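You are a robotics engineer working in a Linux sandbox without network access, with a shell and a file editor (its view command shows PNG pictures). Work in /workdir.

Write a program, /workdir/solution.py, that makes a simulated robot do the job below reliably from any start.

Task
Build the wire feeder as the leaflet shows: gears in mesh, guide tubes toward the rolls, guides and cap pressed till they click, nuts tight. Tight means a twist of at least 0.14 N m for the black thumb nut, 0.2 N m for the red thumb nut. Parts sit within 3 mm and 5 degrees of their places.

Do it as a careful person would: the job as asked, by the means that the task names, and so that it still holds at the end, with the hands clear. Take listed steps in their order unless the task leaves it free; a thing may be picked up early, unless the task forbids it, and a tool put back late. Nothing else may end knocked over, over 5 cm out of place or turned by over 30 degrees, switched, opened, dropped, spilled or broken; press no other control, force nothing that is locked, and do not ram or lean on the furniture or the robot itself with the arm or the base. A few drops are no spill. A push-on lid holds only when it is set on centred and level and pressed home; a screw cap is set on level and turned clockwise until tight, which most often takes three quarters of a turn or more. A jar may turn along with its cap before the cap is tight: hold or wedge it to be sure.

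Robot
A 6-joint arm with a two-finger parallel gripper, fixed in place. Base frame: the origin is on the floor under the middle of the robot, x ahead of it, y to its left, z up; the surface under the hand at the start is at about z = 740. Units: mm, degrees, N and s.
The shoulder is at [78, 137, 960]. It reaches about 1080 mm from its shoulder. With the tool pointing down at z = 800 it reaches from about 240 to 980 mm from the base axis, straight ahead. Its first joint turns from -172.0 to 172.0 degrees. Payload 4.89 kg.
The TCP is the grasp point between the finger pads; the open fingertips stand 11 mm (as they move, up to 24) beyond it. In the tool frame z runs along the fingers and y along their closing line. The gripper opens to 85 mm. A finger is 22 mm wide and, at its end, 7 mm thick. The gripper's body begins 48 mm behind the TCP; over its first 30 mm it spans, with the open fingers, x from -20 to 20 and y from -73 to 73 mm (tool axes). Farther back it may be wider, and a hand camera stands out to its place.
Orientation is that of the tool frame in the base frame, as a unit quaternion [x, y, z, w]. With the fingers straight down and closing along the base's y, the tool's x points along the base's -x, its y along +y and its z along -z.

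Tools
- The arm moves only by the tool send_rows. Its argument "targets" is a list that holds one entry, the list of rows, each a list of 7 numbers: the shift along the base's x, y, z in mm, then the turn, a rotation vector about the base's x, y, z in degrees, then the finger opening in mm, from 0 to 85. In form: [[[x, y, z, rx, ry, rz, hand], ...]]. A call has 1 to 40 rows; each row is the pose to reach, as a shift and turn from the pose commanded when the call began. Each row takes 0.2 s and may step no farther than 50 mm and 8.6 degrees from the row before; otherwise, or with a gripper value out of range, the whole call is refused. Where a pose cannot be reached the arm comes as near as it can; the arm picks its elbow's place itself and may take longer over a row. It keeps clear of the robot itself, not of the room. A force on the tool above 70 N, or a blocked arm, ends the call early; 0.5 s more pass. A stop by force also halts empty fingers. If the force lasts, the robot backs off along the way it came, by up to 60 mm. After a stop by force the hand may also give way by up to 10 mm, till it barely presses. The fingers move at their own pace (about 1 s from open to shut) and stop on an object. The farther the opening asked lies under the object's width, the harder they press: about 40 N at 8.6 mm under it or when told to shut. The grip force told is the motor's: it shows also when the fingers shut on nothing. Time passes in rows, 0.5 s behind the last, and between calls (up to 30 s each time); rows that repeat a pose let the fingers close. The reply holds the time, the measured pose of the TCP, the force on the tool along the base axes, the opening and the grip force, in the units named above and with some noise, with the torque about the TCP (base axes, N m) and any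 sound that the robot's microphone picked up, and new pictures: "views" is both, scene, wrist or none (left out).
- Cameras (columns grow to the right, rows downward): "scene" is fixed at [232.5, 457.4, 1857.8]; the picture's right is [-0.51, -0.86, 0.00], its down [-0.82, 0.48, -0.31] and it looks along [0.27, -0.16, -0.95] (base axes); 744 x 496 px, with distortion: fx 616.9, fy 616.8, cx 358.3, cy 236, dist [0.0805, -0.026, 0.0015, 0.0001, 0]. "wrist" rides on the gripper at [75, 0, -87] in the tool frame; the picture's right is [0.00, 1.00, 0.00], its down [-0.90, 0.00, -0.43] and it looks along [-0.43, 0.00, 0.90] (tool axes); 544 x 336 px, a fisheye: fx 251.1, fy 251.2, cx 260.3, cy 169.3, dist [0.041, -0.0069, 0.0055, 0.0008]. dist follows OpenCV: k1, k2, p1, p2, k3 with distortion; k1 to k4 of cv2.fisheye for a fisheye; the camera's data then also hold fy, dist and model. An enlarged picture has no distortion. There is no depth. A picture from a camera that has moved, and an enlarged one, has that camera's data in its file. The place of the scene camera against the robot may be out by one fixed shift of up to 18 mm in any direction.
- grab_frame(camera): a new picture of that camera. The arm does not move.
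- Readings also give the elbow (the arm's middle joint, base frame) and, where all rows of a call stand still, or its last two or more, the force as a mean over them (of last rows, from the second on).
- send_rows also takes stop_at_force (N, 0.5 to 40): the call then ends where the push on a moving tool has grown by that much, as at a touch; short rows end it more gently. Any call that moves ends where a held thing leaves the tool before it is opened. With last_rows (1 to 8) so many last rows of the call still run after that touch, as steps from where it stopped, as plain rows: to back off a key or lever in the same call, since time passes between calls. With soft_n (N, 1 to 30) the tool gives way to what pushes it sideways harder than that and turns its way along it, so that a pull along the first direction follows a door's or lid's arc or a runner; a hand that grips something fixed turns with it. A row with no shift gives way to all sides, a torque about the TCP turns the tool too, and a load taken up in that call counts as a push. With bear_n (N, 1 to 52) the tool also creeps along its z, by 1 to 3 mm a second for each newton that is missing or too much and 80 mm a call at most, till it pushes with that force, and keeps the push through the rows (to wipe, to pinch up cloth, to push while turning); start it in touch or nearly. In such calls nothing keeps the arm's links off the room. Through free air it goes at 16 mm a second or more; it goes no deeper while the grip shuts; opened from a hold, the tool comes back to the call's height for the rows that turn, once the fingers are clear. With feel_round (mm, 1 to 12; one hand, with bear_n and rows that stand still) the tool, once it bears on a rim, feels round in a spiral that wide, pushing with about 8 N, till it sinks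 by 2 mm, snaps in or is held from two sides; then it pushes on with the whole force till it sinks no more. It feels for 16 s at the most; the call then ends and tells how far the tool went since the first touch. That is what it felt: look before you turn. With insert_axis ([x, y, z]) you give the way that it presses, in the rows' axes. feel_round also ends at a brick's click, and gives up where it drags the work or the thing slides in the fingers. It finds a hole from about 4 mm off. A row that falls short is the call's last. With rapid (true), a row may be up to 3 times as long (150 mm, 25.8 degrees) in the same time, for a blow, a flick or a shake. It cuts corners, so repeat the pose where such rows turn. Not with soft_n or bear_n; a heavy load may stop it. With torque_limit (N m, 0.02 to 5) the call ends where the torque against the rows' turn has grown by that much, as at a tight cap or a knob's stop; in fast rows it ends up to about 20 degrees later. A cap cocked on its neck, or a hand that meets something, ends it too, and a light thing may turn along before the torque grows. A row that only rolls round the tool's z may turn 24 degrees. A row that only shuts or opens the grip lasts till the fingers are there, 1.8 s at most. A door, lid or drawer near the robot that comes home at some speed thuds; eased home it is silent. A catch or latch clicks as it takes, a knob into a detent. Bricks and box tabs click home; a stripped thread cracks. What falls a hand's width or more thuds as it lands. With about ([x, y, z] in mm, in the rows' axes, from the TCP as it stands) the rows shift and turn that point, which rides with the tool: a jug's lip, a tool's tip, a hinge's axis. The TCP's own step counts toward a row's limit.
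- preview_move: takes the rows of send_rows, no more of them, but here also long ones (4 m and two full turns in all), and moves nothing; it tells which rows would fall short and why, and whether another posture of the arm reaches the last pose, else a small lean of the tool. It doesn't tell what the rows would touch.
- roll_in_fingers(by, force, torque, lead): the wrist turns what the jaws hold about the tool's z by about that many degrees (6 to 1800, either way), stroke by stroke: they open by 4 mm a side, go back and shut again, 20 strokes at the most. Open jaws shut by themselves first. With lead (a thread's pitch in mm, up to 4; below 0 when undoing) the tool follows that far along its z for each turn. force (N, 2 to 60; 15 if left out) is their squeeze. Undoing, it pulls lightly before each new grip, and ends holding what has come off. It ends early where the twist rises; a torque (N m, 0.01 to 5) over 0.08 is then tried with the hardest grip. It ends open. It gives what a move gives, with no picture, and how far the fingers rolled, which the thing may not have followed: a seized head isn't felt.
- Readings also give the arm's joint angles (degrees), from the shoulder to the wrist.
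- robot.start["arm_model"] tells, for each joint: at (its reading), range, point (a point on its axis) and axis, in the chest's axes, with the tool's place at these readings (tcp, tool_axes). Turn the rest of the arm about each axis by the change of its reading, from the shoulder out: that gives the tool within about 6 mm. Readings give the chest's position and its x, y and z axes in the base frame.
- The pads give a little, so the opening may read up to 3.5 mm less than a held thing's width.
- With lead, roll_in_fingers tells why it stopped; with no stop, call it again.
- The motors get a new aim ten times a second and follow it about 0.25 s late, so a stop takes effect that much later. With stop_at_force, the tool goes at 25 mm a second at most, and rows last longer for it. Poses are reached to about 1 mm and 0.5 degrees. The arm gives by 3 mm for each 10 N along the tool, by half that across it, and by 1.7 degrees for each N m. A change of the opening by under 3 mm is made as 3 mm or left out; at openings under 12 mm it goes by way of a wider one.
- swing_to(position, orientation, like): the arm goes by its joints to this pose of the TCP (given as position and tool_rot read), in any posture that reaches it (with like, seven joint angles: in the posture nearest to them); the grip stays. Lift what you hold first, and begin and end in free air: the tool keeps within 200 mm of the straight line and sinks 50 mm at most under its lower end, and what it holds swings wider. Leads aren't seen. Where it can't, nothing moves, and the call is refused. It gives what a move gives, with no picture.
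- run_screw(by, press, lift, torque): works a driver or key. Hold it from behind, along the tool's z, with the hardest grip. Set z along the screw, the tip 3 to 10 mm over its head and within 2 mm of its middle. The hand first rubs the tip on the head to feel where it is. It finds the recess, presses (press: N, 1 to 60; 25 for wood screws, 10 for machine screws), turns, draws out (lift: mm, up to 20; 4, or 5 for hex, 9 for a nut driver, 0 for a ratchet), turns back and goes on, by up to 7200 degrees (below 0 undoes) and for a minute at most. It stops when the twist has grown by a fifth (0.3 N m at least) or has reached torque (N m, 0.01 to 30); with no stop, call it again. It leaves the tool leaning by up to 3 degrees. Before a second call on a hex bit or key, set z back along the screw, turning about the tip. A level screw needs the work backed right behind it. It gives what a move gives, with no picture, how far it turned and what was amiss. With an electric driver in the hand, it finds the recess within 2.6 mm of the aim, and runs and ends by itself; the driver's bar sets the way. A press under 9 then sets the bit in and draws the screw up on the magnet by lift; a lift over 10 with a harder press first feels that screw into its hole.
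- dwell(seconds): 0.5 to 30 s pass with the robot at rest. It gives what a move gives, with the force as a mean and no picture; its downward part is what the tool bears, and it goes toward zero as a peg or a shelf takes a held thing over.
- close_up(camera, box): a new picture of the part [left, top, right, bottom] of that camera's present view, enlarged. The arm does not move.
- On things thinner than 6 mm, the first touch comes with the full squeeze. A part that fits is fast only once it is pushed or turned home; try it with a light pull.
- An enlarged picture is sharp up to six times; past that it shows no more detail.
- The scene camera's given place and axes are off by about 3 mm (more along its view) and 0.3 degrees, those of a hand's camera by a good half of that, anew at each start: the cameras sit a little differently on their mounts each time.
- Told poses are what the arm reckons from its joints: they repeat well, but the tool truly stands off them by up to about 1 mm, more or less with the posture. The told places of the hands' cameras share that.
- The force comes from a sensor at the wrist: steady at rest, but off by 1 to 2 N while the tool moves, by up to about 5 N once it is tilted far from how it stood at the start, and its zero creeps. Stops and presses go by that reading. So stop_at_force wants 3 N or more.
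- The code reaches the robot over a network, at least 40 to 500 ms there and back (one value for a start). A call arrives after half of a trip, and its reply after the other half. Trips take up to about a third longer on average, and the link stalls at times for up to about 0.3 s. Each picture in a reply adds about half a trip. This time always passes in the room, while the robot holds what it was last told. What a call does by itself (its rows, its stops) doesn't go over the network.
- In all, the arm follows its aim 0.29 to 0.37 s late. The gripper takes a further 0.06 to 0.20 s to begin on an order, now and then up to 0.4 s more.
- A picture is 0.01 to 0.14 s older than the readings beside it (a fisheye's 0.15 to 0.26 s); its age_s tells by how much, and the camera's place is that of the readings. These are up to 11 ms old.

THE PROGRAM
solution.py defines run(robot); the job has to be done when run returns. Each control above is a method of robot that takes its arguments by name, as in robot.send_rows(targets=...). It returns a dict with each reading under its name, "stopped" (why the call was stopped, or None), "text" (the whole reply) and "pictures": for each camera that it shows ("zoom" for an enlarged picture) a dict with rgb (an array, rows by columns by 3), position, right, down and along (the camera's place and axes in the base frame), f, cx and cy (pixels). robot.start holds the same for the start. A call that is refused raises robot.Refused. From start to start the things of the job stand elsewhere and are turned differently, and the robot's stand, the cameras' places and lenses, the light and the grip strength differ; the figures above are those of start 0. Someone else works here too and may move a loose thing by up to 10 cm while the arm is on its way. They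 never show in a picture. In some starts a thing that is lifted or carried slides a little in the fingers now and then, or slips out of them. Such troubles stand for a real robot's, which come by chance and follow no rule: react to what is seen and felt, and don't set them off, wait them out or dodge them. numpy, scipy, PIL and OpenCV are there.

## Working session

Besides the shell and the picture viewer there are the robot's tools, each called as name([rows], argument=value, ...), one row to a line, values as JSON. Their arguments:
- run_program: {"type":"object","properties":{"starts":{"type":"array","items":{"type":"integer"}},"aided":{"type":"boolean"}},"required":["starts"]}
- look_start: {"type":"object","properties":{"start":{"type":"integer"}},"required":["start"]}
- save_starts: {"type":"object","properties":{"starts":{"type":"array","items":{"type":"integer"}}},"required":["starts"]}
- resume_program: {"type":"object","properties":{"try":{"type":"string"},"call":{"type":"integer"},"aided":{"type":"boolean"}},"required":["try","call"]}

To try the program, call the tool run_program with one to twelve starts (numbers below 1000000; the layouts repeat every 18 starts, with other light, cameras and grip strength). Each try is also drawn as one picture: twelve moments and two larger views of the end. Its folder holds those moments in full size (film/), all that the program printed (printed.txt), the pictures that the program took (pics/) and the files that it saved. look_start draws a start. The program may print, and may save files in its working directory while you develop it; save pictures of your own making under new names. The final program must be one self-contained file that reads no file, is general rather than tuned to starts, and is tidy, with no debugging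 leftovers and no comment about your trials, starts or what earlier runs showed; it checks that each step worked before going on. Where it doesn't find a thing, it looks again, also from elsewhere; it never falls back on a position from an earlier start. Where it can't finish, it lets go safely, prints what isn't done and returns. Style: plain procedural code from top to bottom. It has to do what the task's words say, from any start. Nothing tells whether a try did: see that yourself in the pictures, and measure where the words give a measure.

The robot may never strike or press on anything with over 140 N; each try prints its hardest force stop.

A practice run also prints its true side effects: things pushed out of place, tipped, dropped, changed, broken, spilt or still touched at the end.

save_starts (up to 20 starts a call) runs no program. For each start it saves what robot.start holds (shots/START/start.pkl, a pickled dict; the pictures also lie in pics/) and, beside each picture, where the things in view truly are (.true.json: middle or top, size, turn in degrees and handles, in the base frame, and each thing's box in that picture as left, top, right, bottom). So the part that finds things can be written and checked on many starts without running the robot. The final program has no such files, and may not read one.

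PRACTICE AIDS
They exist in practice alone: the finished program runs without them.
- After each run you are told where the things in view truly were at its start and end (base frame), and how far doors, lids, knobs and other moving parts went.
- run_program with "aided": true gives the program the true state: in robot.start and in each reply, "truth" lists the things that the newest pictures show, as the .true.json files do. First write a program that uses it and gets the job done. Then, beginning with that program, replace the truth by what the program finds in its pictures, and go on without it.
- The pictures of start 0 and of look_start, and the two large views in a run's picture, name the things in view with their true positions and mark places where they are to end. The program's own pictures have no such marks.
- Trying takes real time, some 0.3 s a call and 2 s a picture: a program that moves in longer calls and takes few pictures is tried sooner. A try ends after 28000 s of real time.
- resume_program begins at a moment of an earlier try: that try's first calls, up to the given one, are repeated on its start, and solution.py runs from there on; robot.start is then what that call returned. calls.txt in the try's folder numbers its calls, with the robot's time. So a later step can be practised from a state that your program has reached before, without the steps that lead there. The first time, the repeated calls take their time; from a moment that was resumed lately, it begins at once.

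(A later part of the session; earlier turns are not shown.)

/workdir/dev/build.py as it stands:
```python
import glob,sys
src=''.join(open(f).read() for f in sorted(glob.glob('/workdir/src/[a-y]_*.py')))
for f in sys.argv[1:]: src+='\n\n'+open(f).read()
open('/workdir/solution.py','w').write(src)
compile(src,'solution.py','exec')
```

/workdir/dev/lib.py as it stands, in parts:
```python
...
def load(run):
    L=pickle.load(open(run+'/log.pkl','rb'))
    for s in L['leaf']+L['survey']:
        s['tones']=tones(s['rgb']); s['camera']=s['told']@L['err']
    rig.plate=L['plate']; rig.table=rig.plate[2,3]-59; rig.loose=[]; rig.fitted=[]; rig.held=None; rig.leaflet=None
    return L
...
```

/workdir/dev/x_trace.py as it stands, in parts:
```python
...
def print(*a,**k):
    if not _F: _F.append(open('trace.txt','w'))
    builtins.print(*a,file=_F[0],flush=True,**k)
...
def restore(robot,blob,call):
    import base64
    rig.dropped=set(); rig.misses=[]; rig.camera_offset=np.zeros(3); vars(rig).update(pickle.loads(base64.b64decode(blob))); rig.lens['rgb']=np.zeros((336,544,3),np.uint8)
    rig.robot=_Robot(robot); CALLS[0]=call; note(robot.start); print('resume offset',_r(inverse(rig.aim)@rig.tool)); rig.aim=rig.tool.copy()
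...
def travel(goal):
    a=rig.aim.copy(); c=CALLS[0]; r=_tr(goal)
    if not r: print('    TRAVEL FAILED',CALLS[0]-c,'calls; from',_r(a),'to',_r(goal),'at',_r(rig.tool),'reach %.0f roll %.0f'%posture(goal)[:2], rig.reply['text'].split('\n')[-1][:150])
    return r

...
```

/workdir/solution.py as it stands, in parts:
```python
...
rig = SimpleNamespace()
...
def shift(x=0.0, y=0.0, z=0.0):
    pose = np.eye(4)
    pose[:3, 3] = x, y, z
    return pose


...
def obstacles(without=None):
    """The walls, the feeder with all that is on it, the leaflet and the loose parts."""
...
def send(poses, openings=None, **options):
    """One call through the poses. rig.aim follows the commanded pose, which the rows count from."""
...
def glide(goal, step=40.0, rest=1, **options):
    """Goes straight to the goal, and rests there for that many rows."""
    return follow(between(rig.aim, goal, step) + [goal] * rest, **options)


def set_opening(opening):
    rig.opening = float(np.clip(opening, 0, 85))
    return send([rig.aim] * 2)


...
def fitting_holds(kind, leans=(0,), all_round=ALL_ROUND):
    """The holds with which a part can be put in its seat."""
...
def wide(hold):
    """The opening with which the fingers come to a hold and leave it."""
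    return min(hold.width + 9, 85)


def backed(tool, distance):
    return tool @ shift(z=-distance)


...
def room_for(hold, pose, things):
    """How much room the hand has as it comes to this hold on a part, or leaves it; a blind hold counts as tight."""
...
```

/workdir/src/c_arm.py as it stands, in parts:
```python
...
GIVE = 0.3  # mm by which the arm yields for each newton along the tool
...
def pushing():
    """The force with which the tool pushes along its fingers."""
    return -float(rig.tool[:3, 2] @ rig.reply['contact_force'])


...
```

```bash
cd /workdir && cp solution.py dev/final_tested_057.py && cat > dev/resume_end2.py <<'EOF'
import sys,pickle,base64,subprocess
body=sys.argv[1]; B=[]
for pair in sys.argv[2:]:
    donor,run=pair.split(':')
    S=pickle.load(open('runs/%s/log.pkl'%donor,'rb'))
    st=S['rig']; st['lens']=pickle.loads(list(S['states'].values())[-1])['lens']
    t=float(open('runs/%s/calls.txt'%run).read().split('\n')[-2].split()[1])
    print(donor,run,t,st['plate'][:3,3].round(1),len(st['fitted']))
    B.append((t,base64.b64encode(pickle.dumps(st))))
open('dev/x_state.py','w').write('BLOBS=%r\n'%B)
subprocess.run(['python3','dev/build.py','dev/x_trace.py','dev/x_state.py',body])
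EOF
cp dev/x_t.py dev/x_t2.py && cat >> dev/x_t2.py <<'EOF'
    for part in [p for p in rig.fitted if 'guide' in p.kind or p.kind=='cap']:
        things=obstacles(without=part)
        hold=max(fitting_holds(part.kind),key=lambda h:room_for(h,part.pose,things))
        if room_for(hold,part.pose,things)<0.3: builtins.print(part.kind,'no room for a pull'); continue
        tool=part.pose@hold.tool; rig.opening=wide(hold)
        if not travel(backed(tool,40)): builtins.print(part.kind,'no way'); continue
        glide(tool,step=5,stop_at_force=8); set_opening(0)
        f0=send([rig.aim]*5)['contact_force'][2]; z0=rig.tool[2,3]; out=[]
        for k in (0.7,1.4,2.1):
            r=send([shift(z=k)@tool]*5); out.append('%.1f N at %.1f mm'%(r['contact_force'][2]-f0,rig.tool[2,3]-z0))
        builtins.print(part.kind,'gap',rig.gap,'pull:',', '.join(out))
        send([tool]*3); set_opening(wide(hold)); glide(backed(tool,40),step=10)
EOF
python3 dev/resume_end2.py dev/x_t2.py 056_start155:057_start173 056_start157:057_start175
```

```text
056_start155 057_start173 1323.8 [624.4 264.6 797.7] 15
056_start157 057_start175 1292.6 [674.8 265.6 798.4] 15
```

resume_program(try="057_start173", call=497, aided=true)

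```text
start 173: the program ran to its end; ended at 1533 s after 176 calls; force stops 0; side effects: none; picture: runs/058_start173/film.png
truly, at the start (base frame, mm): black pinion middle [497.0, 139.0, 750.0], turned 148.0 degrees; cream gear middle [508.0, 550.0, 750.0], turned 9.0 degrees; steel feed roll middle [557.0, -77.0, 746.0], turned 48.0 degrees; green pressure arm middle [726.0, 34.0, 753.0], turned 7.0 degrees; cream gear middle [448.0, 227.0, 750.0], turned -108.0 degrees; steel feed roll middle [632.0, -275.0, 746.0], turned 90.0 degrees; green pressure arm middle [668.0, -137.0, 753.0], turned -13.0 degrees; black thumb nut middle [649.0, 89.0, 748.0], turned -3.0 degrees; red thumb nut middle [488.0, -136.0, 748.0], turned -81.0 degrees; black thumb nut middle [842.0, 64.0, 748.0], turned -91.0 degrees; red thumb nut middle [476.0, -79.0, 748.0], turned -108.0 degrees; white inlet guide middle [698.0, 616.0, 749.0], turned 45.0 degrees; blue centre guide middle [643.0, 440.0, 749.0], turned 161.0 degrees; brass outlet guide middle [532.0, 757.0, 749.0], turned -21.0 degrees; yellow shaft cap middle [672.0, 678.0, 747.0], turned -111.0 degrees; wire feeder body middle [625.0, 242.0, 783.0], turned -90.0 degrees
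truly, at the end (base frame, mm): black pinion middle [581.0, 265.0, 810.0], turned -179.0 degrees; cream gear middle [593.0, 235.0, 810.0], turned -44.0 degrees; steel feed roll middle [593.0, 295.0, 814.0], turned 151.0 degrees; green pressure arm middle [651.0, 295.0, 811.0], turned -90.0 degrees; cream gear middle [593.0, 295.0, 810.0], turned -119.0 degrees; steel feed roll middle [593.0, 235.0, 814.0], turned 136.0 degrees; green pressure arm middle [651.0, 235.0, 811.0], turned -89.0 degrees; black thumb nut middle [593.0, 295.0, 829.0], turned 164.0 degrees; red thumb nut middle [658.0, 235.0, 828.0], turned 160.0 degrees; black thumb nut middle [594.0, 235.0, 829.0], turned 170.0 degrees; red thumb nut middle [658.0, 295.0, 828.0], turned 145.0 degrees; white inlet guide middle [612.0, 332.0, 812.0], turned -90.0 degrees; blue centre guide middle [612.0, 265.0, 812.0], turned 90.0 degrees; brass outlet guide middle [612.0, 198.0, 812.0], turned -90.0 degrees; yellow shaft cap middle [581.0, 265.0, 827.0], turned -126.0 degrees; wire feeder body middle [625.0, 242.0, 783.0], turned -90.0 degrees
black nut 31.8 bias -0.01 0.00/164 -0.24/169 -0.17/179 -0.03/-168 0.11/-176 0.15/180 0.16/177 0.20/174 0.20/173 0.23/171 0.24/169 0.24/168 0.23/167 0.24/166 0.24/165 0.34/164 0.37/164
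black nut 32.1 bias 0.0 0.00/170 -0.19/174 -0.18/-176 -0.04/-162 0.10/-170 0.13/-174 0.14/-177 0.19/-180 0.21/179 0.20/177 0.23/176 0.23/174 0.22/172 0.24/170 0.33/170 0.41/170 0.42/170
red nut 31.6 bias -0.01 0.00/147 -0.20/147 -0.11/157 -0.05/170 0.13/162 0.18/158 0.27/156 0.19/153 0.27/151 0.21/150 0.34/149 0.37/147 0.39/146 0.31/146 0.22/145 0.25/145 0.27/145
red nut 32.0 bias 0.0 0.00/163 -0.23/163 -0.21/170 -0.05/-176 0.12/176 0.23/172 0.24/170 0.28/167 0.25/166 0.35/165 0.24/164 0.24/163 0.32/162 0.33/162 0.30/161 0.31/161 0.29/160
cap no room for a pull
inlet guide gap 12.0 pull: -0.1 N at 0.0 mm, -3.1 N at 0.0 mm, -6.2 N at 0.0 mm
centre guide no room for a pull
outlet guide gap 12.0 pull: -0.5 N at 0.0 mm, -3.0 N at 0.0 mm, -6.1 N at 0.0 mm
```

resume_program(try="057_start175", call=501, aided=true)

```text
start 175: the program ran to its end; ended at 1481 s after 176 calls; force stops 0; side effects: none; picture: runs/059_start175/film.png
truly, at the start (base frame, mm): black pinion middle [801.0, 217.0, 750.0], turned -119.0 degrees; cream gear middle [585.0, 648.0, 750.0], turned -147.0 degrees; steel feed roll middle [863.0, -105.0, 746.0], turned 131.0 degrees; green pressure arm middle [659.0, 39.0, 753.0], turned -113.0 degrees; cream gear middle [667.0, 656.0, 750.0], turned -90.0 degrees; steel feed roll middle [546.0, -47.0, 746.0], turned 132.0 degrees; green pressure arm middle [567.0, -139.0, 753.0], turned -117.0 degrees; black thumb nut middle [615.0, -233.0, 748.0], turned 124.0 degrees; red thumb nut middle [532.0, 14.0, 748.0], turned -159.0 degrees; black thumb nut middle [863.0, 34.0, 748.0], turned -5.0 degrees; red thumb nut middle [564.0, 70.0, 748.0], turned -77.0 degrees; white inlet guide middle [721.0, 478.0, 749.0],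 turned 58.0 degrees; blue centre guide middle [632.0, 526.0, 749.0], turned 49.0 degrees; brass outlet guide middle [512.0, 458.0, 749.0], turned 89.0 degrees; yellow shaft cap middle [785.0, 646.0, 747.0], turned 77.0 degrees
truly, at the end (base frame, mm): black pinion middle [630.0, 265.0, 810.0], turned -87.0 degrees; cream gear middle [643.0, 235.0, 810.0], turned 136.0 degrees; steel feed roll middle [643.0, 234.0, 814.0], turned 136.0 degrees; green pressure arm middle [700.0, 295.0, 811.0], turned -90.0 degrees; cream gear middle [643.0, 295.0, 810.0], turned -118.0 degrees; steel feed roll middle [643.0, 295.0, 814.0], turned 154.0 degrees; green pressure arm middle [700.0, 235.0, 811.0], turned -90.0 degrees; black thumb nut middle [643.0, 295.0, 829.0], turned 84.0 degrees; red thumb nut middle [708.0, 235.0, 828.0], turned 71.0 degrees; black thumb nut middle [643.0, 235.0, 829.0], turned -43.0 degrees; red thumb nut middle [708.0, 295.0, 828.0], turned 144.0 degrees; white inlet guide middle [662.0, 332.0, 812.0], turned -91.0 degrees; blue centre guide middle [662.0, 265.0, 812.0], turned 90.0 degrees; brass outlet guide middle [662.0, 198.0, 813.0], turned -90.0 degrees; yellow shaft cap middle [630.0, 265.0, 827.0], turned 46.0 degrees; wire feeder body middle [674.0, 242.0, 783.0], turned -90.0 degrees
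black nut 36.4 bias 0.05 0.00/84 0.14/85 -0.19/95 -0.06/108 0.14/101 0.15/97 0.18/94 0.22/91 0.25/89 0.25/87 0.23/85 0.32/83 0.39/83 0.42/83 0.39/83 0.36/83 0.31/84
black nut 36.9 bias 0.05 0.00/-42 -0.27/-38 -0.18/-27 -0.02/-14 0.08/-22 0.12/-26 0.17/-29 0.18/-32 0.21/-33 0.24/-35 0.24/-37 0.25/-39 0.24/-41 0.27/-43 0.25/-43 0.21/-43 0.19/-43
red nut 36.8 bias 0.04 0.00/144 -0.30/144 -0.20/154 -0.05/167 0.16/160 0.15/156 0.25/154 0.20/152 0.26/151 0.31/149 0.32/148 0.32/147 0.32/146 0.30/145 0.26/145 0.27/145 0.20/144
red nut 36.9 bias 0.05 0.00/73 -0.24/73 -0.20/80 -0.13/93 0.18/86 0.24/82 0.23/80 0.31/78 0.22/77 0.28/76 0.30/74 0.36/73 0.29/73 0.35/72 0.25/71 0.32/71 0.26/71
cap no room for a pull
inlet guide gap 12.0 pull: -0.3 N at 0.0 mm, -0.3 N at 0.0 mm, -2.0 N at 0.0 mm
centre guide no room for a pull
outlet guide gap 12.0 pull: 0.3 N at 0.0 mm, 0.4 N at 0.0 mm, 0.6 N at 1.3 mm
```

```bash
cd /workdir && cat > dev/x_t3.py <<'EOF'
def run(robot):
    restore(robot,min(BLOBS,key=lambda b:abs(b[0]-robot.start['t']))[1],0)
    def true(name):
        r=robot.grab_frame(camera='wrist'); T=r['truth']; T=T['things'] if isinstance(T,dict) else T
        return [t['centre'] for t in T if name in t['name']]
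    builtins.print('guides',true('guide'),'cap',true('cap'))
    for part in [p for p in rig.fitted if p.kind in('inlet guide','outlet guide')]:
        things=obstacles(without=part)
        hold=max(fitting_holds(part.kind),key=lambda h:room_for(h,part.pose,things))
        tool=part.pose@hold.tool; rig.opening=wide(hold)
        travel(backed(tool,40))
        glide(tool,step=5,stop_at_force=8); r=send([rig.aim]*5); builtins.print(part.kind,'open',r['contact_force'],r['position'],true(part.kind)); set_opening(0)
        tool=rig.aim.copy()
        for k in (0,0.7,1.4,2.1,2.8,3.5,4.2):
            r=send([shift(z=k)@tool]*5); builtins.print('  ',k,r['contact_force'],r['position'],r['finger_gap'],true(part.kind),[l for l in r['text'].splitlines() if 'heard' in l])
            if r['contact_force'][2]<-7: break
        r=send([rig.aim]*14,bear_n=26); builtins.print('  pressed',r['contact_force'],r['position'],true(part.kind),[l for l in r['text'].splitlines() if 'heard' in l])
        set_opening(wide(hold)); glide(backed(tool,40),step=10)
EOF
python3 dev/resume_end2.py dev/x_t3.py 056_start155:057_start173 056_start157:057_start175; grep -h -E "bear_n': (26|34|38)|at let-go (inlet|outlet|centre|cap)" runs/056_start157/trace.txt | cut -c1-260
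```

```text
056_start155 057_start173 1323.8 [624.4 264.6 797.7] 15
056_start157 057_start175 1292.6 [674.8 265.6 798.4] 15
   #110 send_rows {'bear_n': 26} [-0.2 -43.8 48.7] F [-8.1, -2.2, 26.7] M [-0.02, 0.09, -0.02] gap 17.8 | mean force: [-6.84, -1.59, 23.24] / heard: snap
    at let-go cap P(-0.3 -43.7 21.5|0.2 -0.2 60.2) F [-8.1, -2.2, 26.7]
   #152 send_rows {'bear_n': 26} [-78.0 -11.9 45.7] F [-6.1, -2.3, 24.4] M [-0.12, 0.23, 0.03] gap 11.9 | mean force: [-6.08, -1.98, 23.87] / heard: snap
    at let-go inlet guide P(-78.1 -12.0 -7.8|0.1 0.2 -0.1) F [-6.1, -2.3, 24.4]
   #181 send_rows {'bear_n': 26} [-0.1 -12.3 46.1] F [-7.3, -1.9, 25.6] M [-0.01, 0.15, 0.09] gap 11.9 | mean force: [-6.41, -1.77, 22.98] / heard: snap
    at let-go centre guide P(0.2 -12.4 -8.2|0.2 -0.1 -0.3) F [-7.3, -1.9, 25.6]
   #213 send_rows {'bear_n': 26} [77.8 -12.5 46.6] F [-8.8, 2.3, 25.7] M [-0.06, 0.15, -0.01] gap 11.9 | mean force: [-7.85, 1.78, 23.46] / heard: snap
    at let-go outlet guide P(77.4 -12.6 -7.0|-0.3 -0.3 -179.8) F [-8.8, 2.3, 25.7]
```

resume_program(try="057_start175", call=501, aided=true)

```text
start 175: the program ran to its end; ended at 1355 s after 43 calls; force stops 0; side effects: none; picture: runs/060_start175/film.png
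truly, at the start (base frame, mm): black pinion middle [801.0, 217.0, 750.0], turned -119.0 degrees; cream gear middle [585.0, 648.0, 750.0], turned -147.0 degrees; steel feed roll middle [863.0, -105.0, 746.0], turned 131.0 degrees; green pressure arm middle [659.0, 39.0, 753.0], turned -113.0 degrees; cream gear middle [667.0, 656.0, 750.0], turned -90.0 degrees; steel feed roll middle [546.0, -47.0, 746.0], turned 132.0 degrees; green pressure arm middle [567.0, -139.0, 753.0], turned -117.0 degrees; black thumb nut middle [615.0, -233.0, 748.0], turned 124.0 degrees; red thumb nut middle [532.0, 14.0, 748.0], turned -159.0 degrees; black thumb nut middle [863.0, 34.0, 748.0], turned -5.0 degrees; red thumb nut middle [564.0, 70.0, 748.0], turned -77.0 degrees; white inlet guide middle [721.0, 478.0, 749.0], turned 58.0 degrees; blue centre guide middle [632.0, 526.0, 749.0], turned 49.0 degrees; brass outlet guide middle [512.0, 458.0, 749.0], turned 89.0 degrees; yellow shaft cap middle [785.0, 646.0, 747.0], turned 77.0 degrees
truly, at the end (base frame, mm): black pinion middle [630.0, 265.0, 810.0], turned -87.0 degrees; cream gear middle [643.0, 235.0, 810.0], turned 136.0 degrees; steel feed roll middle [643.0, 234.0, 814.0], turned 136.0 degrees; green pressure arm middle [700.0, 295.0, 811.0], turned -90.0 degrees; cream gear middle [643.0, 295.0, 810.0], turned -118.0 degrees; steel feed roll middle [643.0, 295.0, 814.0], turned 154.0 degrees; green pressure arm middle [700.0, 235.0, 811.0], turned -90.0 degrees; black thumb nut middle [643.0, 295.0, 829.0], turned 84.0 degrees; red thumb nut middle [708.0, 235.0, 828.0], turned 73.0 degrees; black thumb nut middle [643.0, 235.0, 829.0], turned -42.0 degrees; red thumb nut middle [708.0, 295.0, 828.0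], turned 144.0 degrees; white inlet guide middle [662.0, 332.0, 812.0], turned -91.0 degrees; blue centre guide middle [662.0, 265.0, 812.0], turned 90.0 degrees; brass outlet guide middle [662.0, 198.0, 812.0], turned -90.0 degrees; yellow shaft cap middle [630.0, 265.0, 827.0], turned 46.0 degrees; wire feeder body middle [674.0, 242.0, 783.0], turned -90.0 degrees
guides [[662.0, 332.0, 812.0], [662.0, 265.0, 812.0], [662.0, 198.0, 812.0]] cap [[630.0, 265.0, 827.0]]
inlet guide open [0.7, 0.2, -1.1] [662.4, 343.5, 845.5] [[662.0, 332.0, 812.0]]
   0 [0.8, -2.5, -1.4] [662.4, 343.0, 845.5] 12.0 [[662.0, 332.0, 812.0]] []
   0.7 [0.9, -2.5, -1.3] [662.4, 343.0, 845.5] 12.0 [[662.0, 332.0, 812.0]] []
   1.4 [0.3, -3.9, -3.5] [662.4, 343.0, 845.5] 12.0 [[662.0, 332.0, 812.0]] []
   2.1 [0.9, -3.6, -5.2] [662.4, 343.0, 845.5] 12.0 [[662.0, 332.0, 812.0]] []
   2.8 [1.3, -3.2, -7.2] [662.4, 343.0, 845.5] 12.0 [[662.0, 332.0, 812.0]] []
  pressed [-7.3, -6.5, 25.9] [662.4, 343.0, 845.4] [[662.0, 332.0, 812.0]] []
outlet guide open [0.0, 0.2, -0.5] [662.7, 188.2, 846.0] [[662.0, 198.0, 812.0]]
   0 [-0.1, -0.9, -0.7] [662.7, 187.9, 846.1] 12.0 [[662.0, 198.0, 812.0]] []
   0.7 [-0.2, -0.8, -0.9] [662.7, 187.9, 846.1] 12.0 [[662.0, 198.0, 812.0]] []
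   1.4 [-0.5, -3.0, -3.4] [662.6, 187.1, 846.2] 12.0 [[662.0, 198.0, 812.0]] ['heard: snap']
   2.1 [1.9, -4.5, -6.0] [662.6, 187.1, 846.2] 12.0 [[662.0, 198.0, 812.0]] []
   2.8 [1.4, -4.1, -6.3] [662.5, 187.1, 846.2] 12.0 [[662.0, 198.0, 812.0]] []
   3.5 [2.5, -3.8, -8.6] [662.5, 187.1, 846.2] 12.0 [[662.0, 198.0, 812.0]] []
  pressed [-6.3, -4.8, 24.7] [662.5, 187.1, 846.2] [[662.0, 198.0, 812.0]] []
```

```bash
cd /workdir && cp dev/final_tested_057.py solution.py && python3 - <<'EOF'
import json,glob,re
L=[l.split() for l in open('runs/057_start175/calls.txt')]
pics=sorted(glob.glob('runs/057_start175/pics/*_zoom.json'))
print(len(pics),sum(l[3]=='close_up' for l in L)); print(open(pics[-1]).read()[:600])
print([p.split('/')[-1][:3] for p in pics])
p=0
for l in L:
    t=float(l[1])
    if 455<t<720: print(l[0],l[1],'%.1f'%(t-p),l[3][:5],end=' | ')
    p=t
EOF
grep -n -E "^#|^   #|seat|let-go|grip change" runs/056_start157/trace.txt | sed -n '/centre guide/,/roll/p' | cut -c1-200 | head -60
```

```text
123 123
{"position": [770.5, 196.1, 983.0], "right": [-0.5369, -0.8436, 0.0027], "down": [-0.7608, 0.4855, 0.4308], "along": [-0.3647, 0.2292, -0.9025], "f": 931.0, "cx": 275.0, "cy": 277.1, "age_s": 0.244}
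['002', '004', '009', '011', '014', '016', '019', '021', '024', '026', '029', '032', '035', '038', '041', '044', '046', '049', '051', '054', '056', '059', '068', '071', '073', '076', '079', '082', '086', '092', '100', '106', '107', '112', '114', '117', '119', '125', '126', '131', '133', '136', '141', '142', '149', '151', '153', '158', '163', '170', '176', '177', '183', '185', '187', '190', '196', '203', '208', '215', '220', '221', '228', '230', '232', '234', '240', '246', '251', '252', '259', '261', '263', '265', '268', '273', '280', '287', '288', '294', '296', '299', '304', '305', '310', '312', '314', '320', '321', '326', '328', '330', '337', '338', '383', '385', '387', '389', '396', '397', '444', '446', '449', '454', '455', '460', '462', '464', '466', '472', '473', '478', '480', '482', '484', '490', '491', '517', '519', '522', '528', '529', '553']
186 455.6 3.9 send_ | 187 455.8 0.2 close | 188 456.1 0.3 close | 189 457.6 1.5 send_ | 190 459.7 2.1 send_ | 191 463.4 3.7 send_ | 192 465.7 2.3 send_ | 193 467.3 1.6 send_ | 194 467.5 0.2 close | 195 469.8 2.3 send_ | 196 469.9 0.1 close | 197 473.0 3.1 send_ | 198 473.2 0.2 close | 199 477.7 4.5 send_ | 200 477.9 0.2 close | 201 481.0 3.1 send_ | 202 482.6 1.6 send_ | 203 484.9 2.3 send_ | 204 489.2 4.3 send_ | 205 489.4 0.2 close | 206 491.7 2.3 send_ | 207 494.0 2.3 send_ | 208 495.9 1.9 send_ | 209 497.5 1.6 send_ | 210 500.2 2.7 send_ | 211 500.4 0.2 close | 212 503.4 3.0 send_ | 213 505.1 1.7 send_ | 214 507.5 2.4 send_ | 215 511.4 3.9 send_ | 216 511.5 0.1 close | 217 511.8 0.3 close | 218 513.3 1.5 send_ | 219 515.4 2.1 send_ | 220 519.1 3.7 send_ | 221 521.5 2.4 send_ | 222 523.2 1.7 send_ | 223 523.4 0.2 close | 224 525.6 2.2 send_ | 225 525.8 0.2 close | 226 528.5 2.7 send_ | 227 528.6 0.1 close | 228 538.4 9.8 send_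 | 229 538.5 0.1 close | 230 543.4 4.9 send_ | 231 543.6 0.2 close | 232 546.6 3.0 send_ | 233 548.3 1.7 send_ | 234 550.6 2.3 send_ | 235 554.6 4.0 send_ | 236 554.7 0.1 close | 237 557.0 2.3 send_ | 238 559.3 2.3 send_ | 239 561.0 1.7 send_ | 240 562.7 1.7 send_ | 241 567.6 4.9 send_ | 242 570.3 2.7 send_ | 243 570.5 0.2 close | 244 573.3 2.8 send_ | 245 575.1 1.8 send_ | 246 577.5 2.4 send_ | 247 582.6 5.1 send_ | 248 586.5 3.9 send_ | 249 586.7 0.2 close | 250 587.0 0.3 close | 251 588.5 1.5 send_ | 252 590.6 2.1 send_ | 253 594.2 3.6 send_ | 254 596.7 2.5 send_ | 255 598.4 1.7 send_ | 256 598.6 0.2 close | 257 600.8 2.2 send_ | 258 601.0 0.2 close | 259 604.7 3.7 send_ | 260 604.8 0.1 close | 261 607.8 3.0 send_ | 262 609.5 1.7 send_ | 263 611.8 2.3 send_ | 264 616.2 4.4 send_ | 265 616.4 0.2 close | 266 616.9 0.5 close | 267 618.4 1.5 send_ | 268 621.2 2.8 send_ | 269 623.1 1.9 send_ | 270 624.8 1.7 send_ | 271 624.9 0.1 close | 272 627.2 2.3 send_ | 273 627.4 0.2 close | 274 631.5 4.1 send_ | 275 631.6 0.1 close | 276 634.7 3.1 send_ | 277 636.5 1.8 send_ | 278 638.9 2.4 send_ | 279 643.7 4.8 send_ | 280 643.9 0.2 close | 281 644.2 0.3 close | 282 645.8 1.6 send_ | 283 648.6 2.8 send_ | 284 650.7 2.1 send_ | 285 652.4 1.7 send_ | 286 652.5 0.1 close | 287 654.8 2.3 send_ | 288 655.0 0.2 close | 289 659.6 4.6 send_ | 290 659.7 0.1 close | 291 662.5 2.8 send_ | 292 664.4 1.9 send_ | 293 666.7 2.3 send_ | 294 672.2 5.5 send_ | 295 673.2 1.0 send_ | 296 673.4 0.2 close | 297 673.7 0.3 close | 298 675.2 1.5 send_ | 299 676.8 1.6 send_ | 300 679.8 3.0 send_ | 301 683.9 4.1 send_ | 302 689.8 5.9 send_ | 303 694.9 5.1 send_ | 304 698.0 3.1 send_ | 305 701.7 3.7 send_ | 306 704.0 2.3 send_ | 307 707.7 3.7 send_ | 308 710.0 2.3 send_ | 309 713.9 3.9 send_ | 310 716.2 2.3 send_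 | 88:#159 t338   inspect (<kind=centre guide pose=P(616.4 541.3 748.9|-44.8 98.2 -98.2) share=1.00 close=False lead=0.15>) -> None 
89:#159 t338  locate (centre guide) -> <kind=centre guide pose=P(615.9 541.2 748.9|-44.9 98.1 -98.1) share=0.99 close=True lead=0.15> 
90:#159 t338  plan_moving  -> (<width=12 risk=0.00>,P(634.5 525.4 740.1|-0.0 -0.0 -100.0)) 
91:#164 t350  pick  -> True 
92:    grip change [0.0 -0.2 -0.5] [-0.0 -0.0 0.5] shares 1.00 1.00 1.00 gap 11.9 N 35.8 
93:   #168 send_rows {'stop_at_force': 4.0} [-262.7 -57.9 -10.3] F [-2.3, -0.3, 0.1] M [0.07, -0.3, 0.07] gap 11.9 | stopped in row 8: force
94:#170 t362  set_down  -> True 
95:#170 t362  locate (centre guide) -> <kind=centre guide pose=P(634.5 525.4 740.1|-0.0 -0.0 -100.0) share=1.00 close=True lead=0.15> 
96:#175 t371  pick  -> True 
98:    grip change [-0.0 -0.0 -0.1] [-0.0 0.0 0.5] shares 0.78 0.78 0.90 gap 11.9 N 36.1 
99:   #180 send_rows {'stop_at_force': 5.0} [-0.1 -12.3 47.6] F [-0.3, 0.2, 0.2] M [-0.03, -0.09, 0.0] gap 11.9 | stopped in row 6: force
100:#180 t379   ease_in  -> True 
101:   #181 send_rows {'bear_n': 26} [-0.1 -12.3 46.1] F [-7.3, -1.9, 25.6] M [-0.01, 0.15, 0.09] gap 11.9 | mean force: [-6.41, -1.77, 22.98] / heard: snap
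102:    at let-go centre guide P(0.2 -12.4 -8.2|0.2 -0.1 -0.3) F [-7.3, -1.9, 25.6]
103:    seat centre guide P(0.0 -0.0 0.2|0.0 -0.0 0.5) share 1.00
104:#184 t387  install  -> True 
105:#184 t387 assemble  -> True 
107:#188 t392   inspect (<kind=outlet guide pose=P(490.6 469.7 748.9|-69.1 69.5 -69.5) share=0.71 close=False lead=0.15>) -> None 
108:#188 t392  locate (outlet guide) -> <kind=outlet guide pose=P(490.2 470.3 748.9|-68.6 70.4 -70.4) share=0.89 close=True lead=0.15> 
109:#188 t392  plan_moving  -> (<width=12 risk=0.00>,P(514.5 465.4 740.1|0.0 0.0 -80.0)) 
110:#193 t403  pick  -> True 
111:    grip change [0.0 -0.2 -0.1] [0.0 -0.0 0.3] shares 0.93 0.93 0.99 gap 11.9 N 35.4 
112:   #197 send_rows {'stop_at_force': 4.0} [-196.7 -178.0 -9.6] F [-1.5, 0.5, 0.1] M [0.0, -0.26, -0.09] gap 11.9 | stopped in row 8: force
113:#199 t415  set_down  -> True 
114:#199 t415  locate (outlet guide) -> <kind=outlet guide pose=P(514.5 465.4 740.1|0.0 0.0 -80.0) share=1.00 close=True lead=0.15> 
115:#205 t429  pick  -> True 
117:    grip change [-0.0 -0.2 -1.3] [0.0 0.0 -0.4] shares 0.96 0.96 0.95 gap 11.9 N 36.1 
118:   #211 send_rows {'stop_at_force': 5.0} [78.1 -12.7 53.0] F [-0.7, 0.5, -1.9] M [0.03, -0.11, -0.02] gap 11.9 | stopped in row 4: force
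119:   #212 send_rows {'bear_n': 7} [77.9 -12.2 47.7] F [-2.0, 0.0, 5.9] M [-0.01, 0.02, -0.01] gap 11.9 | 
120:#212 t445   ease_in  -> True 
121:   #213 send_rows {'bear_n': 26} [77.8 -12.5 46.6] F [-8.8, 2.3, 25.7] M [-0.06, 0.15, -0.01] gap 11.9 | mean force: [-7.85, 1.78, 23.46] / heard: snap
122:    at let-go outlet guide P(77.4 -12.6 -7.0|-0.3 -0.3 -179.8) F [-8.8, 2.3, 25.7]
123:    seat outlet guide P(0.2 0.0 0.8|-0.0 -0.0 -0.4) share 0.87
124:#216 t452  install  -> True 
125:#216 t452 assemble  -> True cpu3
127:#220 t458   inspect (<kind=roll pose=P(547.3 -47.2 740.1|0.0 0.0 41.5) share=0.91 close=False lead=0.15>) -> None 
```

```bash
cd /workdir && cat > dev/x_t4.py <<'EOF'
def run(robot):
    restore(robot,BLOBS[0][1],0)
    builtins.print('START',' / '.join(l for l in robot.start['text'].splitlines() if not l.startswith(('joint','chest','elbow'))))
    def show(tag,r): builtins.print('  ',tag,r['contact_force'],r['moment'],r['position'],r['finger_gap'],[l for l in r['text'].splitlines() if 'heard' in l])
    part=[p for p in rig.fitted if p.kind=='outlet guide'][0]
    if 10<rig.gap<13:
        rig.opening=0.0
        rig.aim=rig.tool@shift(z=GIVE*pushing())
        show('still',send([rig.aim]*3))
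        rig.aim=rig.tool@shift(z=GIVE*pushing()); tool=rig.tool.copy()
        show('unload',send([tool]*5))
    else:
        rig.opening=float(rig.gap)
        things=obstacles(without=part)
        hold=max(fitting_holds(part.kind),key=lambda h:room_for(h,part.pose,things))
        tool=part.pose@hold.tool; rig.opening=wide(hold)
        glide(shift(z=40)@rig.aim); travel(backed(tool,40))
        glide(tool,step=5,stop_at_force=8); show('open',send([rig.aim]*5)); show('shut',set_opening(0))
    tool=rig.aim.copy()
    for k in (0,0.7,1.4,2.1,2.8,3.5,4.2):
        r=send([shift(z=k)@tool]*5); show(k,r)
        if r['contact_force'][2]<-7: break
EOF
python3 dev/resume_end2.py dev/x_t4.py 056_start157:057_start175
```

```text
056_start157 057_start175 1292.6 [674.8 265.6 798.4] 15
```

resume_program(try="057_start175", call=253)

```text
start 175: the program ran to its end; ended at 609 s after 8 calls; force stops 0; side effects: feeder outlet is still touched; picture: runs/061_start175/film.png
truly, at the start (base frame, mm): black pinion middle [801.0, 217.0, 750.0], turned -119.0 degrees; cream gear middle [585.0, 648.0, 750.0], turned -147.0 degrees; steel feed roll middle [863.0, -105.0, 746.0], turned 131.0 degrees; green pressure arm middle [659.0, 39.0, 753.0], turned -113.0 degrees; cream gear middle [667.0, 656.0, 750.0], turned -90.0 degrees; steel feed roll middle [546.0, -47.0, 746.0], turned 132.0 degrees; green pressure arm middle [567.0, -139.0, 753.0], turned -117.0 degrees; black thumb nut middle [615.0, -233.0, 748.0], turned 124.0 degrees; red thumb nut middle [532.0, 14.0, 748.0], turned -159.0 degrees; black thumb nut middle [863.0, 34.0, 748.0], turned -5.0 degrees; red thumb nut middle [564.0, 70.0, 748.0], turned -77.0 degrees; white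 inlet guide middle [721.0, 478.0, 749.0], turned 58.0 degrees; blue centre guide middle [632.0, 526.0, 749.0], turned 49.0 degrees; brass outlet guide middle [512.0, 458.0, 749.0], turned 89.0 degrees; yellow shaft cap middle [785.0, 646.0, 747.0], turned 77.0 degrees
truly, at the end (base frame, mm): black pinion middle [631.0, 265.0, 810.0], turned -86.0 degrees; cream gear middle [643.0, 235.0, 810.0], turned 136.0 degrees; steel feed roll middle [863.0, -105.0, 746.0], turned 131.0 degrees; green pressure arm middle [659.0, 39.0, 753.0], turned -113.0 degrees; cream gear middle [643.0, 295.0, 810.0], turned -119.0 degrees; steel feed roll middle [546.0, -47.0, 746.0], turned 132.0 degrees; green pressure arm middle [567.0, -139.0, 753.0], turned -117.0 degrees; black thumb nut middle [615.0, -233.0, 748.0], turned 124.0 degrees; red thumb nut middle [532.0, 14.0, 748.0], turned -159.0 degrees; black thumb nut middle [863.0, 34.0, 748.0], turned -5.0 degrees; red thumb nut middle [564.0, 70.0, 748.0], turned -77.0 degrees; white inlet guide middle [662.0, 332.0, 812.0], turned -91.0 degrees; blue centre guide middle [662.0, 265.0, 812.0], turned 90.0 degrees; brass outlet guide middle [662.0, 198.0, 812.0], turned -90.0 degrees; yellow shaft cap middle [630.0, 265.0, 827.0], turned 46.0 degrees; wire feeder body middle [674.0, 242.0, 783.0], turned -90.0 degrees
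START t: 594.2 / position: [661.6, 187.4, 845.2] / tool_rot: [0.001, 1.0, -0.003, 0.003] / contact_force: [-8.4, -1.4, 25.5] / mean force: [-7.07, -0.67, 22.19] / moment: [0.08, 0.03, 0.03] / finger_gap: 12.0 / grip_force: 37.2 / heard: snap
   still [-7.9, -1.1, 25.2] [0.03, 0.1, 0.04] [661.6, 187.4, 845.2] 12.0 []
   unload [-3.8, -0.6, 7.5] [0.06, -0.12, 0.04] [661.6, 187.4, 845.2] 12.0 []
   0 [-3.8, -0.5, 7.3] [0.04, -0.12, 0.02] [661.6, 187.4, 845.2] 12.0 []
   0.7 [-4.1, -0.3, 7.3] [0.02, -0.15, 0.04] [661.6, 187.4, 845.2] 12.0 []
   1.4 [-3.0, 0.2, 5.6] [-0.05, -0.11, 0.04] [661.6, 187.4, 845.2] 12.0 []
   2.1 [-2.9, -0.3, 3.3] [0.06, -0.2, 0.04] [661.6, 187.4, 845.2] 12.0 []
   2.8 [-1.6, -0.3, 1.5] [0.06, -0.19, 0.04] [661.6, 187.4, 845.2] 12.0 []
   3.5 [-1.4, 0.1, -7.3] [0.01, -0.23, 0.03] [661.6, 187.4, 845.2] 12.0 []
```

resume_program(try="057_start175", call=255)

```text
start 175: the program ran to its end; ended at 621 s after 12 calls; force stops 0; side effects: feeder outlet is still touched; picture: runs/062_start175/film.png
truly, at the start (base frame, mm): black pinion middle [801.0, 217.0, 750.0], turned -119.0 degrees; cream gear middle [585.0, 648.0, 750.0], turned -147.0 degrees; steel feed roll middle [863.0, -105.0, 746.0], turned 131.0 degrees; green pressure arm middle [659.0, 39.0, 753.0], turned -113.0 degrees; cream gear middle [667.0, 656.0, 750.0], turned -90.0 degrees; steel feed roll middle [546.0, -47.0, 746.0], turned 132.0 degrees; green pressure arm middle [567.0, -139.0, 753.0], turned -117.0 degrees; black thumb nut middle [615.0, -233.0, 748.0], turned 124.0 degrees; red thumb nut middle [532.0, 14.0, 748.0], turned -159.0 degrees; black thumb nut middle [863.0, 34.0, 748.0], turned -5.0 degrees; red thumb nut middle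 [564.0, 70.0, 748.0], turned -77.0 degrees; white inlet guide middle [721.0, 478.0, 749.0], turned 58.0 degrees; blue centre guide middle [632.0, 526.0, 749.0], turned 49.0 degrees; brass outlet guide middle [512.0, 458.0, 749.0], turned 89.0 degrees; yellow shaft cap middle [785.0, 646.0, 747.0], turned 77.0 degrees
truly, at the end (base frame, mm): black pinion middle [630.0, 265.0, 810.0], turned -86.0 degrees; cream gear middle [643.0, 235.0, 810.0], turned 136.0 degrees; steel feed roll middle [863.0, -105.0, 746.0], turned 131.0 degrees; green pressure arm middle [659.0, 39.0, 753.0], turned -113.0 degrees; cream gear middle [643.0, 295.0, 810.0], turned -119.0 degrees; steel feed roll middle [546.0, -47.0, 746.0], turned 132.0 degrees; green pressure arm middle [567.0, -139.0, 753.0], turned -117.0 degrees; black thumb nut middle [615.0, -233.0, 748.0], turned 124.0 degrees; red thumb nut middle [532.0, 14.0, 748.0], turned -159.0 degrees; black thumb nut middle [863.0, 34.0, 748.0], turned -5.0 degrees; red thumb nut middle [564.0, 70.0, 748.0], turned -77.0 degrees; white inlet guide middle [662.0, 332.0, 812.0], turned -91.0 degrees; blue centre guide middle [662.0, 265.0, 812.0], turned 90.0 degrees; brass outlet guide middle [662.0, 198.0, 816.0], turned -91.0 degrees; yellow shaft cap middle [630.0, 265.0, 827.0], turned 46.0 degrees; wire feeder body middle [674.0, 242.0, 783.0], turned -90.0 degrees
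START t: 598.4 / position: [661.3, 187.3, 872.9] / tool_rot: [0.001, 1.0, -0.003, 0.003] / contact_force: [-0.2, 0.0, -1.8] / moment: [-0.01, -0.04, 0.0] / finger_gap: 21.2 / grip_force: 0.1
   open [-0.5, -0.2, -1.2] [0.03, -0.08, 0.05] [662.3, 188.4, 846.1] 21.2 []
   shut [-0.7, -1.8, -1.2] [-0.11, -0.09, 0.03] [662.3, 188.0, 846.1] 12.0 ['heard: pop']
   0 [-0.9, -1.8, -1.1] [-0.13, -0.14, 0.04] [662.3, 188.0, 846.1] 12.0 []
   0.7 [-1.0, -1.5, -0.9] [-0.17, -0.16, 0.04] [662.3, 188.0, 846.1] 12.0 []
   1.4 [-0.5, 0.3, -0.9] [-0.16, -0.07, 0.03] [662.1, 187.8, 847.2] 12.0 []
   2.1 [-0.7, 0.6, -2.1] [-0.1, -0.12, 0.03] [662.0, 187.8, 847.6] 12.0 []
   2.8 [-0.2, 0.7, -2.0] [-0.09, -0.04, 0.03] [662.0, 187.6, 848.3] 12.0 []
   3.5 [-0.6, 1.1, -1.8] [-0.16, -0.1, 0.01] [662.0, 187.8, 849.1] 12.0 []
   4.2 [-0.8, 1.1, -1.9] [-0.15, -0.13, 0.01] [661.9, 187.6, 850.0] 12.0 []
```

resume_program(try="057_start175", call=501)

```text
start 175: the program ran to its end; ended at 1318 s after 12 calls; force stops 0; side effects: feeder outlet is still touched; picture: runs/063_start175/film.png
truly, at the start (base frame, mm): black pinion middle [801.0, 217.0, 750.0], turned -119.0 degrees; cream gear middle [585.0, 648.0, 750.0], turned -147.0 degrees; steel feed roll middle [863.0, -105.0, 746.0], turned 131.0 degrees; green pressure arm middle [659.0, 39.0, 753.0], turned -113.0 degrees; cream gear middle [667.0, 656.0, 750.0], turned -90.0 degrees; steel feed roll middle [546.0, -47.0, 746.0], turned 132.0 degrees; green pressure arm middle [567.0, -139.0, 753.0], turned -117.0 degrees; black thumb nut middle [615.0, -233.0, 748.0], turned 124.0 degrees; red thumb nut middle [532.0, 14.0, 748.0], turned -159.0 degrees; black thumb nut middle [863.0, 34.0, 748.0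], turned -5.0 degrees; red thumb nut middle [564.0, 70.0, 748.0], turned -77.0 degrees; white inlet guide middle [721.0, 478.0, 749.0], turned 58.0 degrees; blue centre guide middle [632.0, 526.0, 749.0], turned 49.0 degrees; brass outlet guide middle [512.0, 458.0, 749.0], turned 89.0 degrees; yellow shaft cap middle [785.0, 646.0, 747.0], turned 77.0 degrees
truly, at the end (base frame, mm): black pinion middle [630.0, 265.0, 810.0], turned -87.0 degrees; cream gear middle [643.0, 235.0, 810.0], turned 136.0 degrees; steel feed roll middle [643.0, 234.0, 814.0], turned 136.0 degrees; green pressure arm middle [700.0, 295.0, 811.0], turned -90.0 degrees; cream gear middle [643.0, 295.0, 810.0], turned -118.0 degrees; steel feed roll middle [643.0, 295.0, 814.0], turned 154.0 degrees; green pressure arm middle [700.0, 235.0, 811.0], turned -90.0 degrees; black thumb nut middle [643.0, 295.0, 829.0], turned 84.0 degrees; red thumb nut middle [708.0, 235.0, 828.0], turned 73.0 degrees; black thumb nut middle [643.0, 235.0, 829.0], turned -42.0 degrees; red thumb nut middle [708.0, 295.0, 828.0], turned 144.0 degrees; white inlet guide middle [662.0, 332.0, 812.0], turned -91.0 degrees; blue centre guide middle [662.0, 265.0, 812.0], turned 90.0 degrees; brass outlet guide middle [662.0, 198.0, 812.0], turned -91.0 degrees; yellow shaft cap middle [630.0, 265.0, 827.0], turned 46.0 degrees; wire feeder body middle [674.0, 242.0, 783.0], turned -90.0 degrees
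START t: 1292.6 / position: [707.7, 235.6, 1039.9] / tool_rot: [0.96, -0.28, 0.0, 0.001] / contact_force: [0.5, 0.2, -1.6] / mean force: [-0.13, 0.13, -1.19] / moment: [-0.05, 0.05, 0.03] / finger_gap: 85.2 / grip_force: 0.1
   open [0.6, -0.2, -1.3] [0.01, 0.06, 0.06] [662.1, 187.8, 845.7] 21.2 []
   shut [0.3, -2.1, -1.0] [-0.03, 0.03, 0.06] [662.1, 187.4, 845.7] 12.0 ['heard: pop']
   0 [0.4, -2.2, -1.3] [-0.03, 0.03, 0.06] [662.0, 187.4, 845.7] 12.0 []
   0.7 [0.4, -2.4, -1.5] [-0.01, 0.04, 0.07] [662.1, 187.4, 845.7] 12.0 []
   1.4 [1.0, -3.6, -4.0] [0.13, 0.12, 0.03] [661.9, 186.8, 846.0] 12.0 ['heard: snap']
   2.1 [0.9, -4.6, -5.9] [0.13, 0.13, 0.08] [662.0, 186.9, 846.0] 12.0 []
   2.8 [0.9, -4.6, -5.8] [0.11, 0.12, 0.08] [662.0, 186.9, 846.0] 12.0 []
   3.5 [1.5, -4.4, -8.0] [0.09, 0.1, 0.06] [662.0, 186.9, 846.0] 12.0 []
```

```bash
cd /workdir && ls runs/*/trace.txt | wc -l; grep -l "The wire feeder is built" runs/*/trace.txt | wc -l; grep -h -o "heard: .*" runs/*/trace.txt | cut -c1-40 | sort | uniq -c | sort -rn | head -20; grep -n -B2 -A3 "heard:.*pop" runs/0[2-5]*/trace.txt | cut -c1-250 | head -60
```

```text
138
95
    417 heard: snap
     41 heard: thud
      5 heard: thud / stopped in row 7: the held
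      4 heard: pop
      3 heard: snap / stopped in row 5: it sank 
      3 heard: snap / hardest press of base, tru
      2 heard: thud / stopped in row 8: the held
      2 heard: thud / stopped in row 6: the held
      2 heard: thud / stopped in row 13: the hel
      1 heard: thud / stopped in row 9: the held
      1 heard: thud / stopped in row 5: the held
      1 heard: thud / stopped in row 19: the hel
      1 heard: thud / stopped in row 12: the hel
      1 heard: thud / stopped in row 11: the hel
      1 heard: thud / stopped in row 10: the hel
      1 heard: pop / hardest press of base, trun
runs/033_start16/trace.txt-116-#213 t454  locate (centre guide) -> <kind=centre guide pose=P(613.1 218.0 793.6|0.0 -0.1 -89.3) share=0.85 close=True high=3.51> 
runs/033_start16/trace.txt-117-#213 t454  plan_moving  -> (<width=12 risk=0.00>,P(464.7 215.1 739.2|0.0 0.0 -80.0)) 
runs/033_start16/trace.txt:118:   #218 send_rows {} [0.0 -11.9 82.3] F [0.6, -0.3, -1.5] M [0.06, 0.06, -0.01] gap 12.0 | heard: pop / hardest press of base, trunk or arm so far: 53 N / stops so far: 2
runs/033_start16/trace.txt-119-#218 t463  pick  -> True 
runs/033_start16/trace.txt-120-    TRAVEL FAILED 0 calls; from P(613.5 218.1 880.2|-0.1 179.9 -0.0) to P(464.8 215.5 825.6|15.8 -179.0 -0.2) at P(613.5 218.1 880.4|0.2 -179.8 -0.2) reach 97 roll 1 stops so far: 2
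runs/033_start16/trace.txt-121-#218 t463  set_down  -> False 
--
runs/059_start175/trace.txt-1-resume offset P(-0.0 -0.1 0.0|0.1 -0.2 20.5)
runs/059_start175/trace.txt:2:   #101 send_rows {} [78.1 -12.1 47.9] F [-0.6, -1.1, -0.7] M [-0.06, -0.06, 0.04] gap 12.0 | mean force: [-0.26, -0.78, -0.71] / heard: pop
```

```bash
cd /workdir && python3 dev/build.py && for r in runs/057_*; do cmp $r/solution.py solution.py || echo DIFFERS $r; done; wc -l solution.py; grep -n -E "open\(|pickle|truth|builtins|BLOB" solution.py; grep -c slipped runs/057_*/printed.txt; grep -l "is built" runs/057_*/printed.txt | wc -l
```

```text
1807 solution.py
runs/057_start165/printed.txt:1
runs/057_start166/printed.txt:0
runs/057_start167/printed.txt:0
runs/057_start168/printed.txt:0
runs/057_start169/printed.txt:0
runs/057_start170/printed.txt:0
runs/057_start171/printed.txt:0
runs/057_start172/printed.txt:0
runs/057_start173/printed.txt:2
runs/057_start174/printed.txt:0
runs/057_start175/printed.txt:1
runs/057_start176/printed.txt:0
12
```

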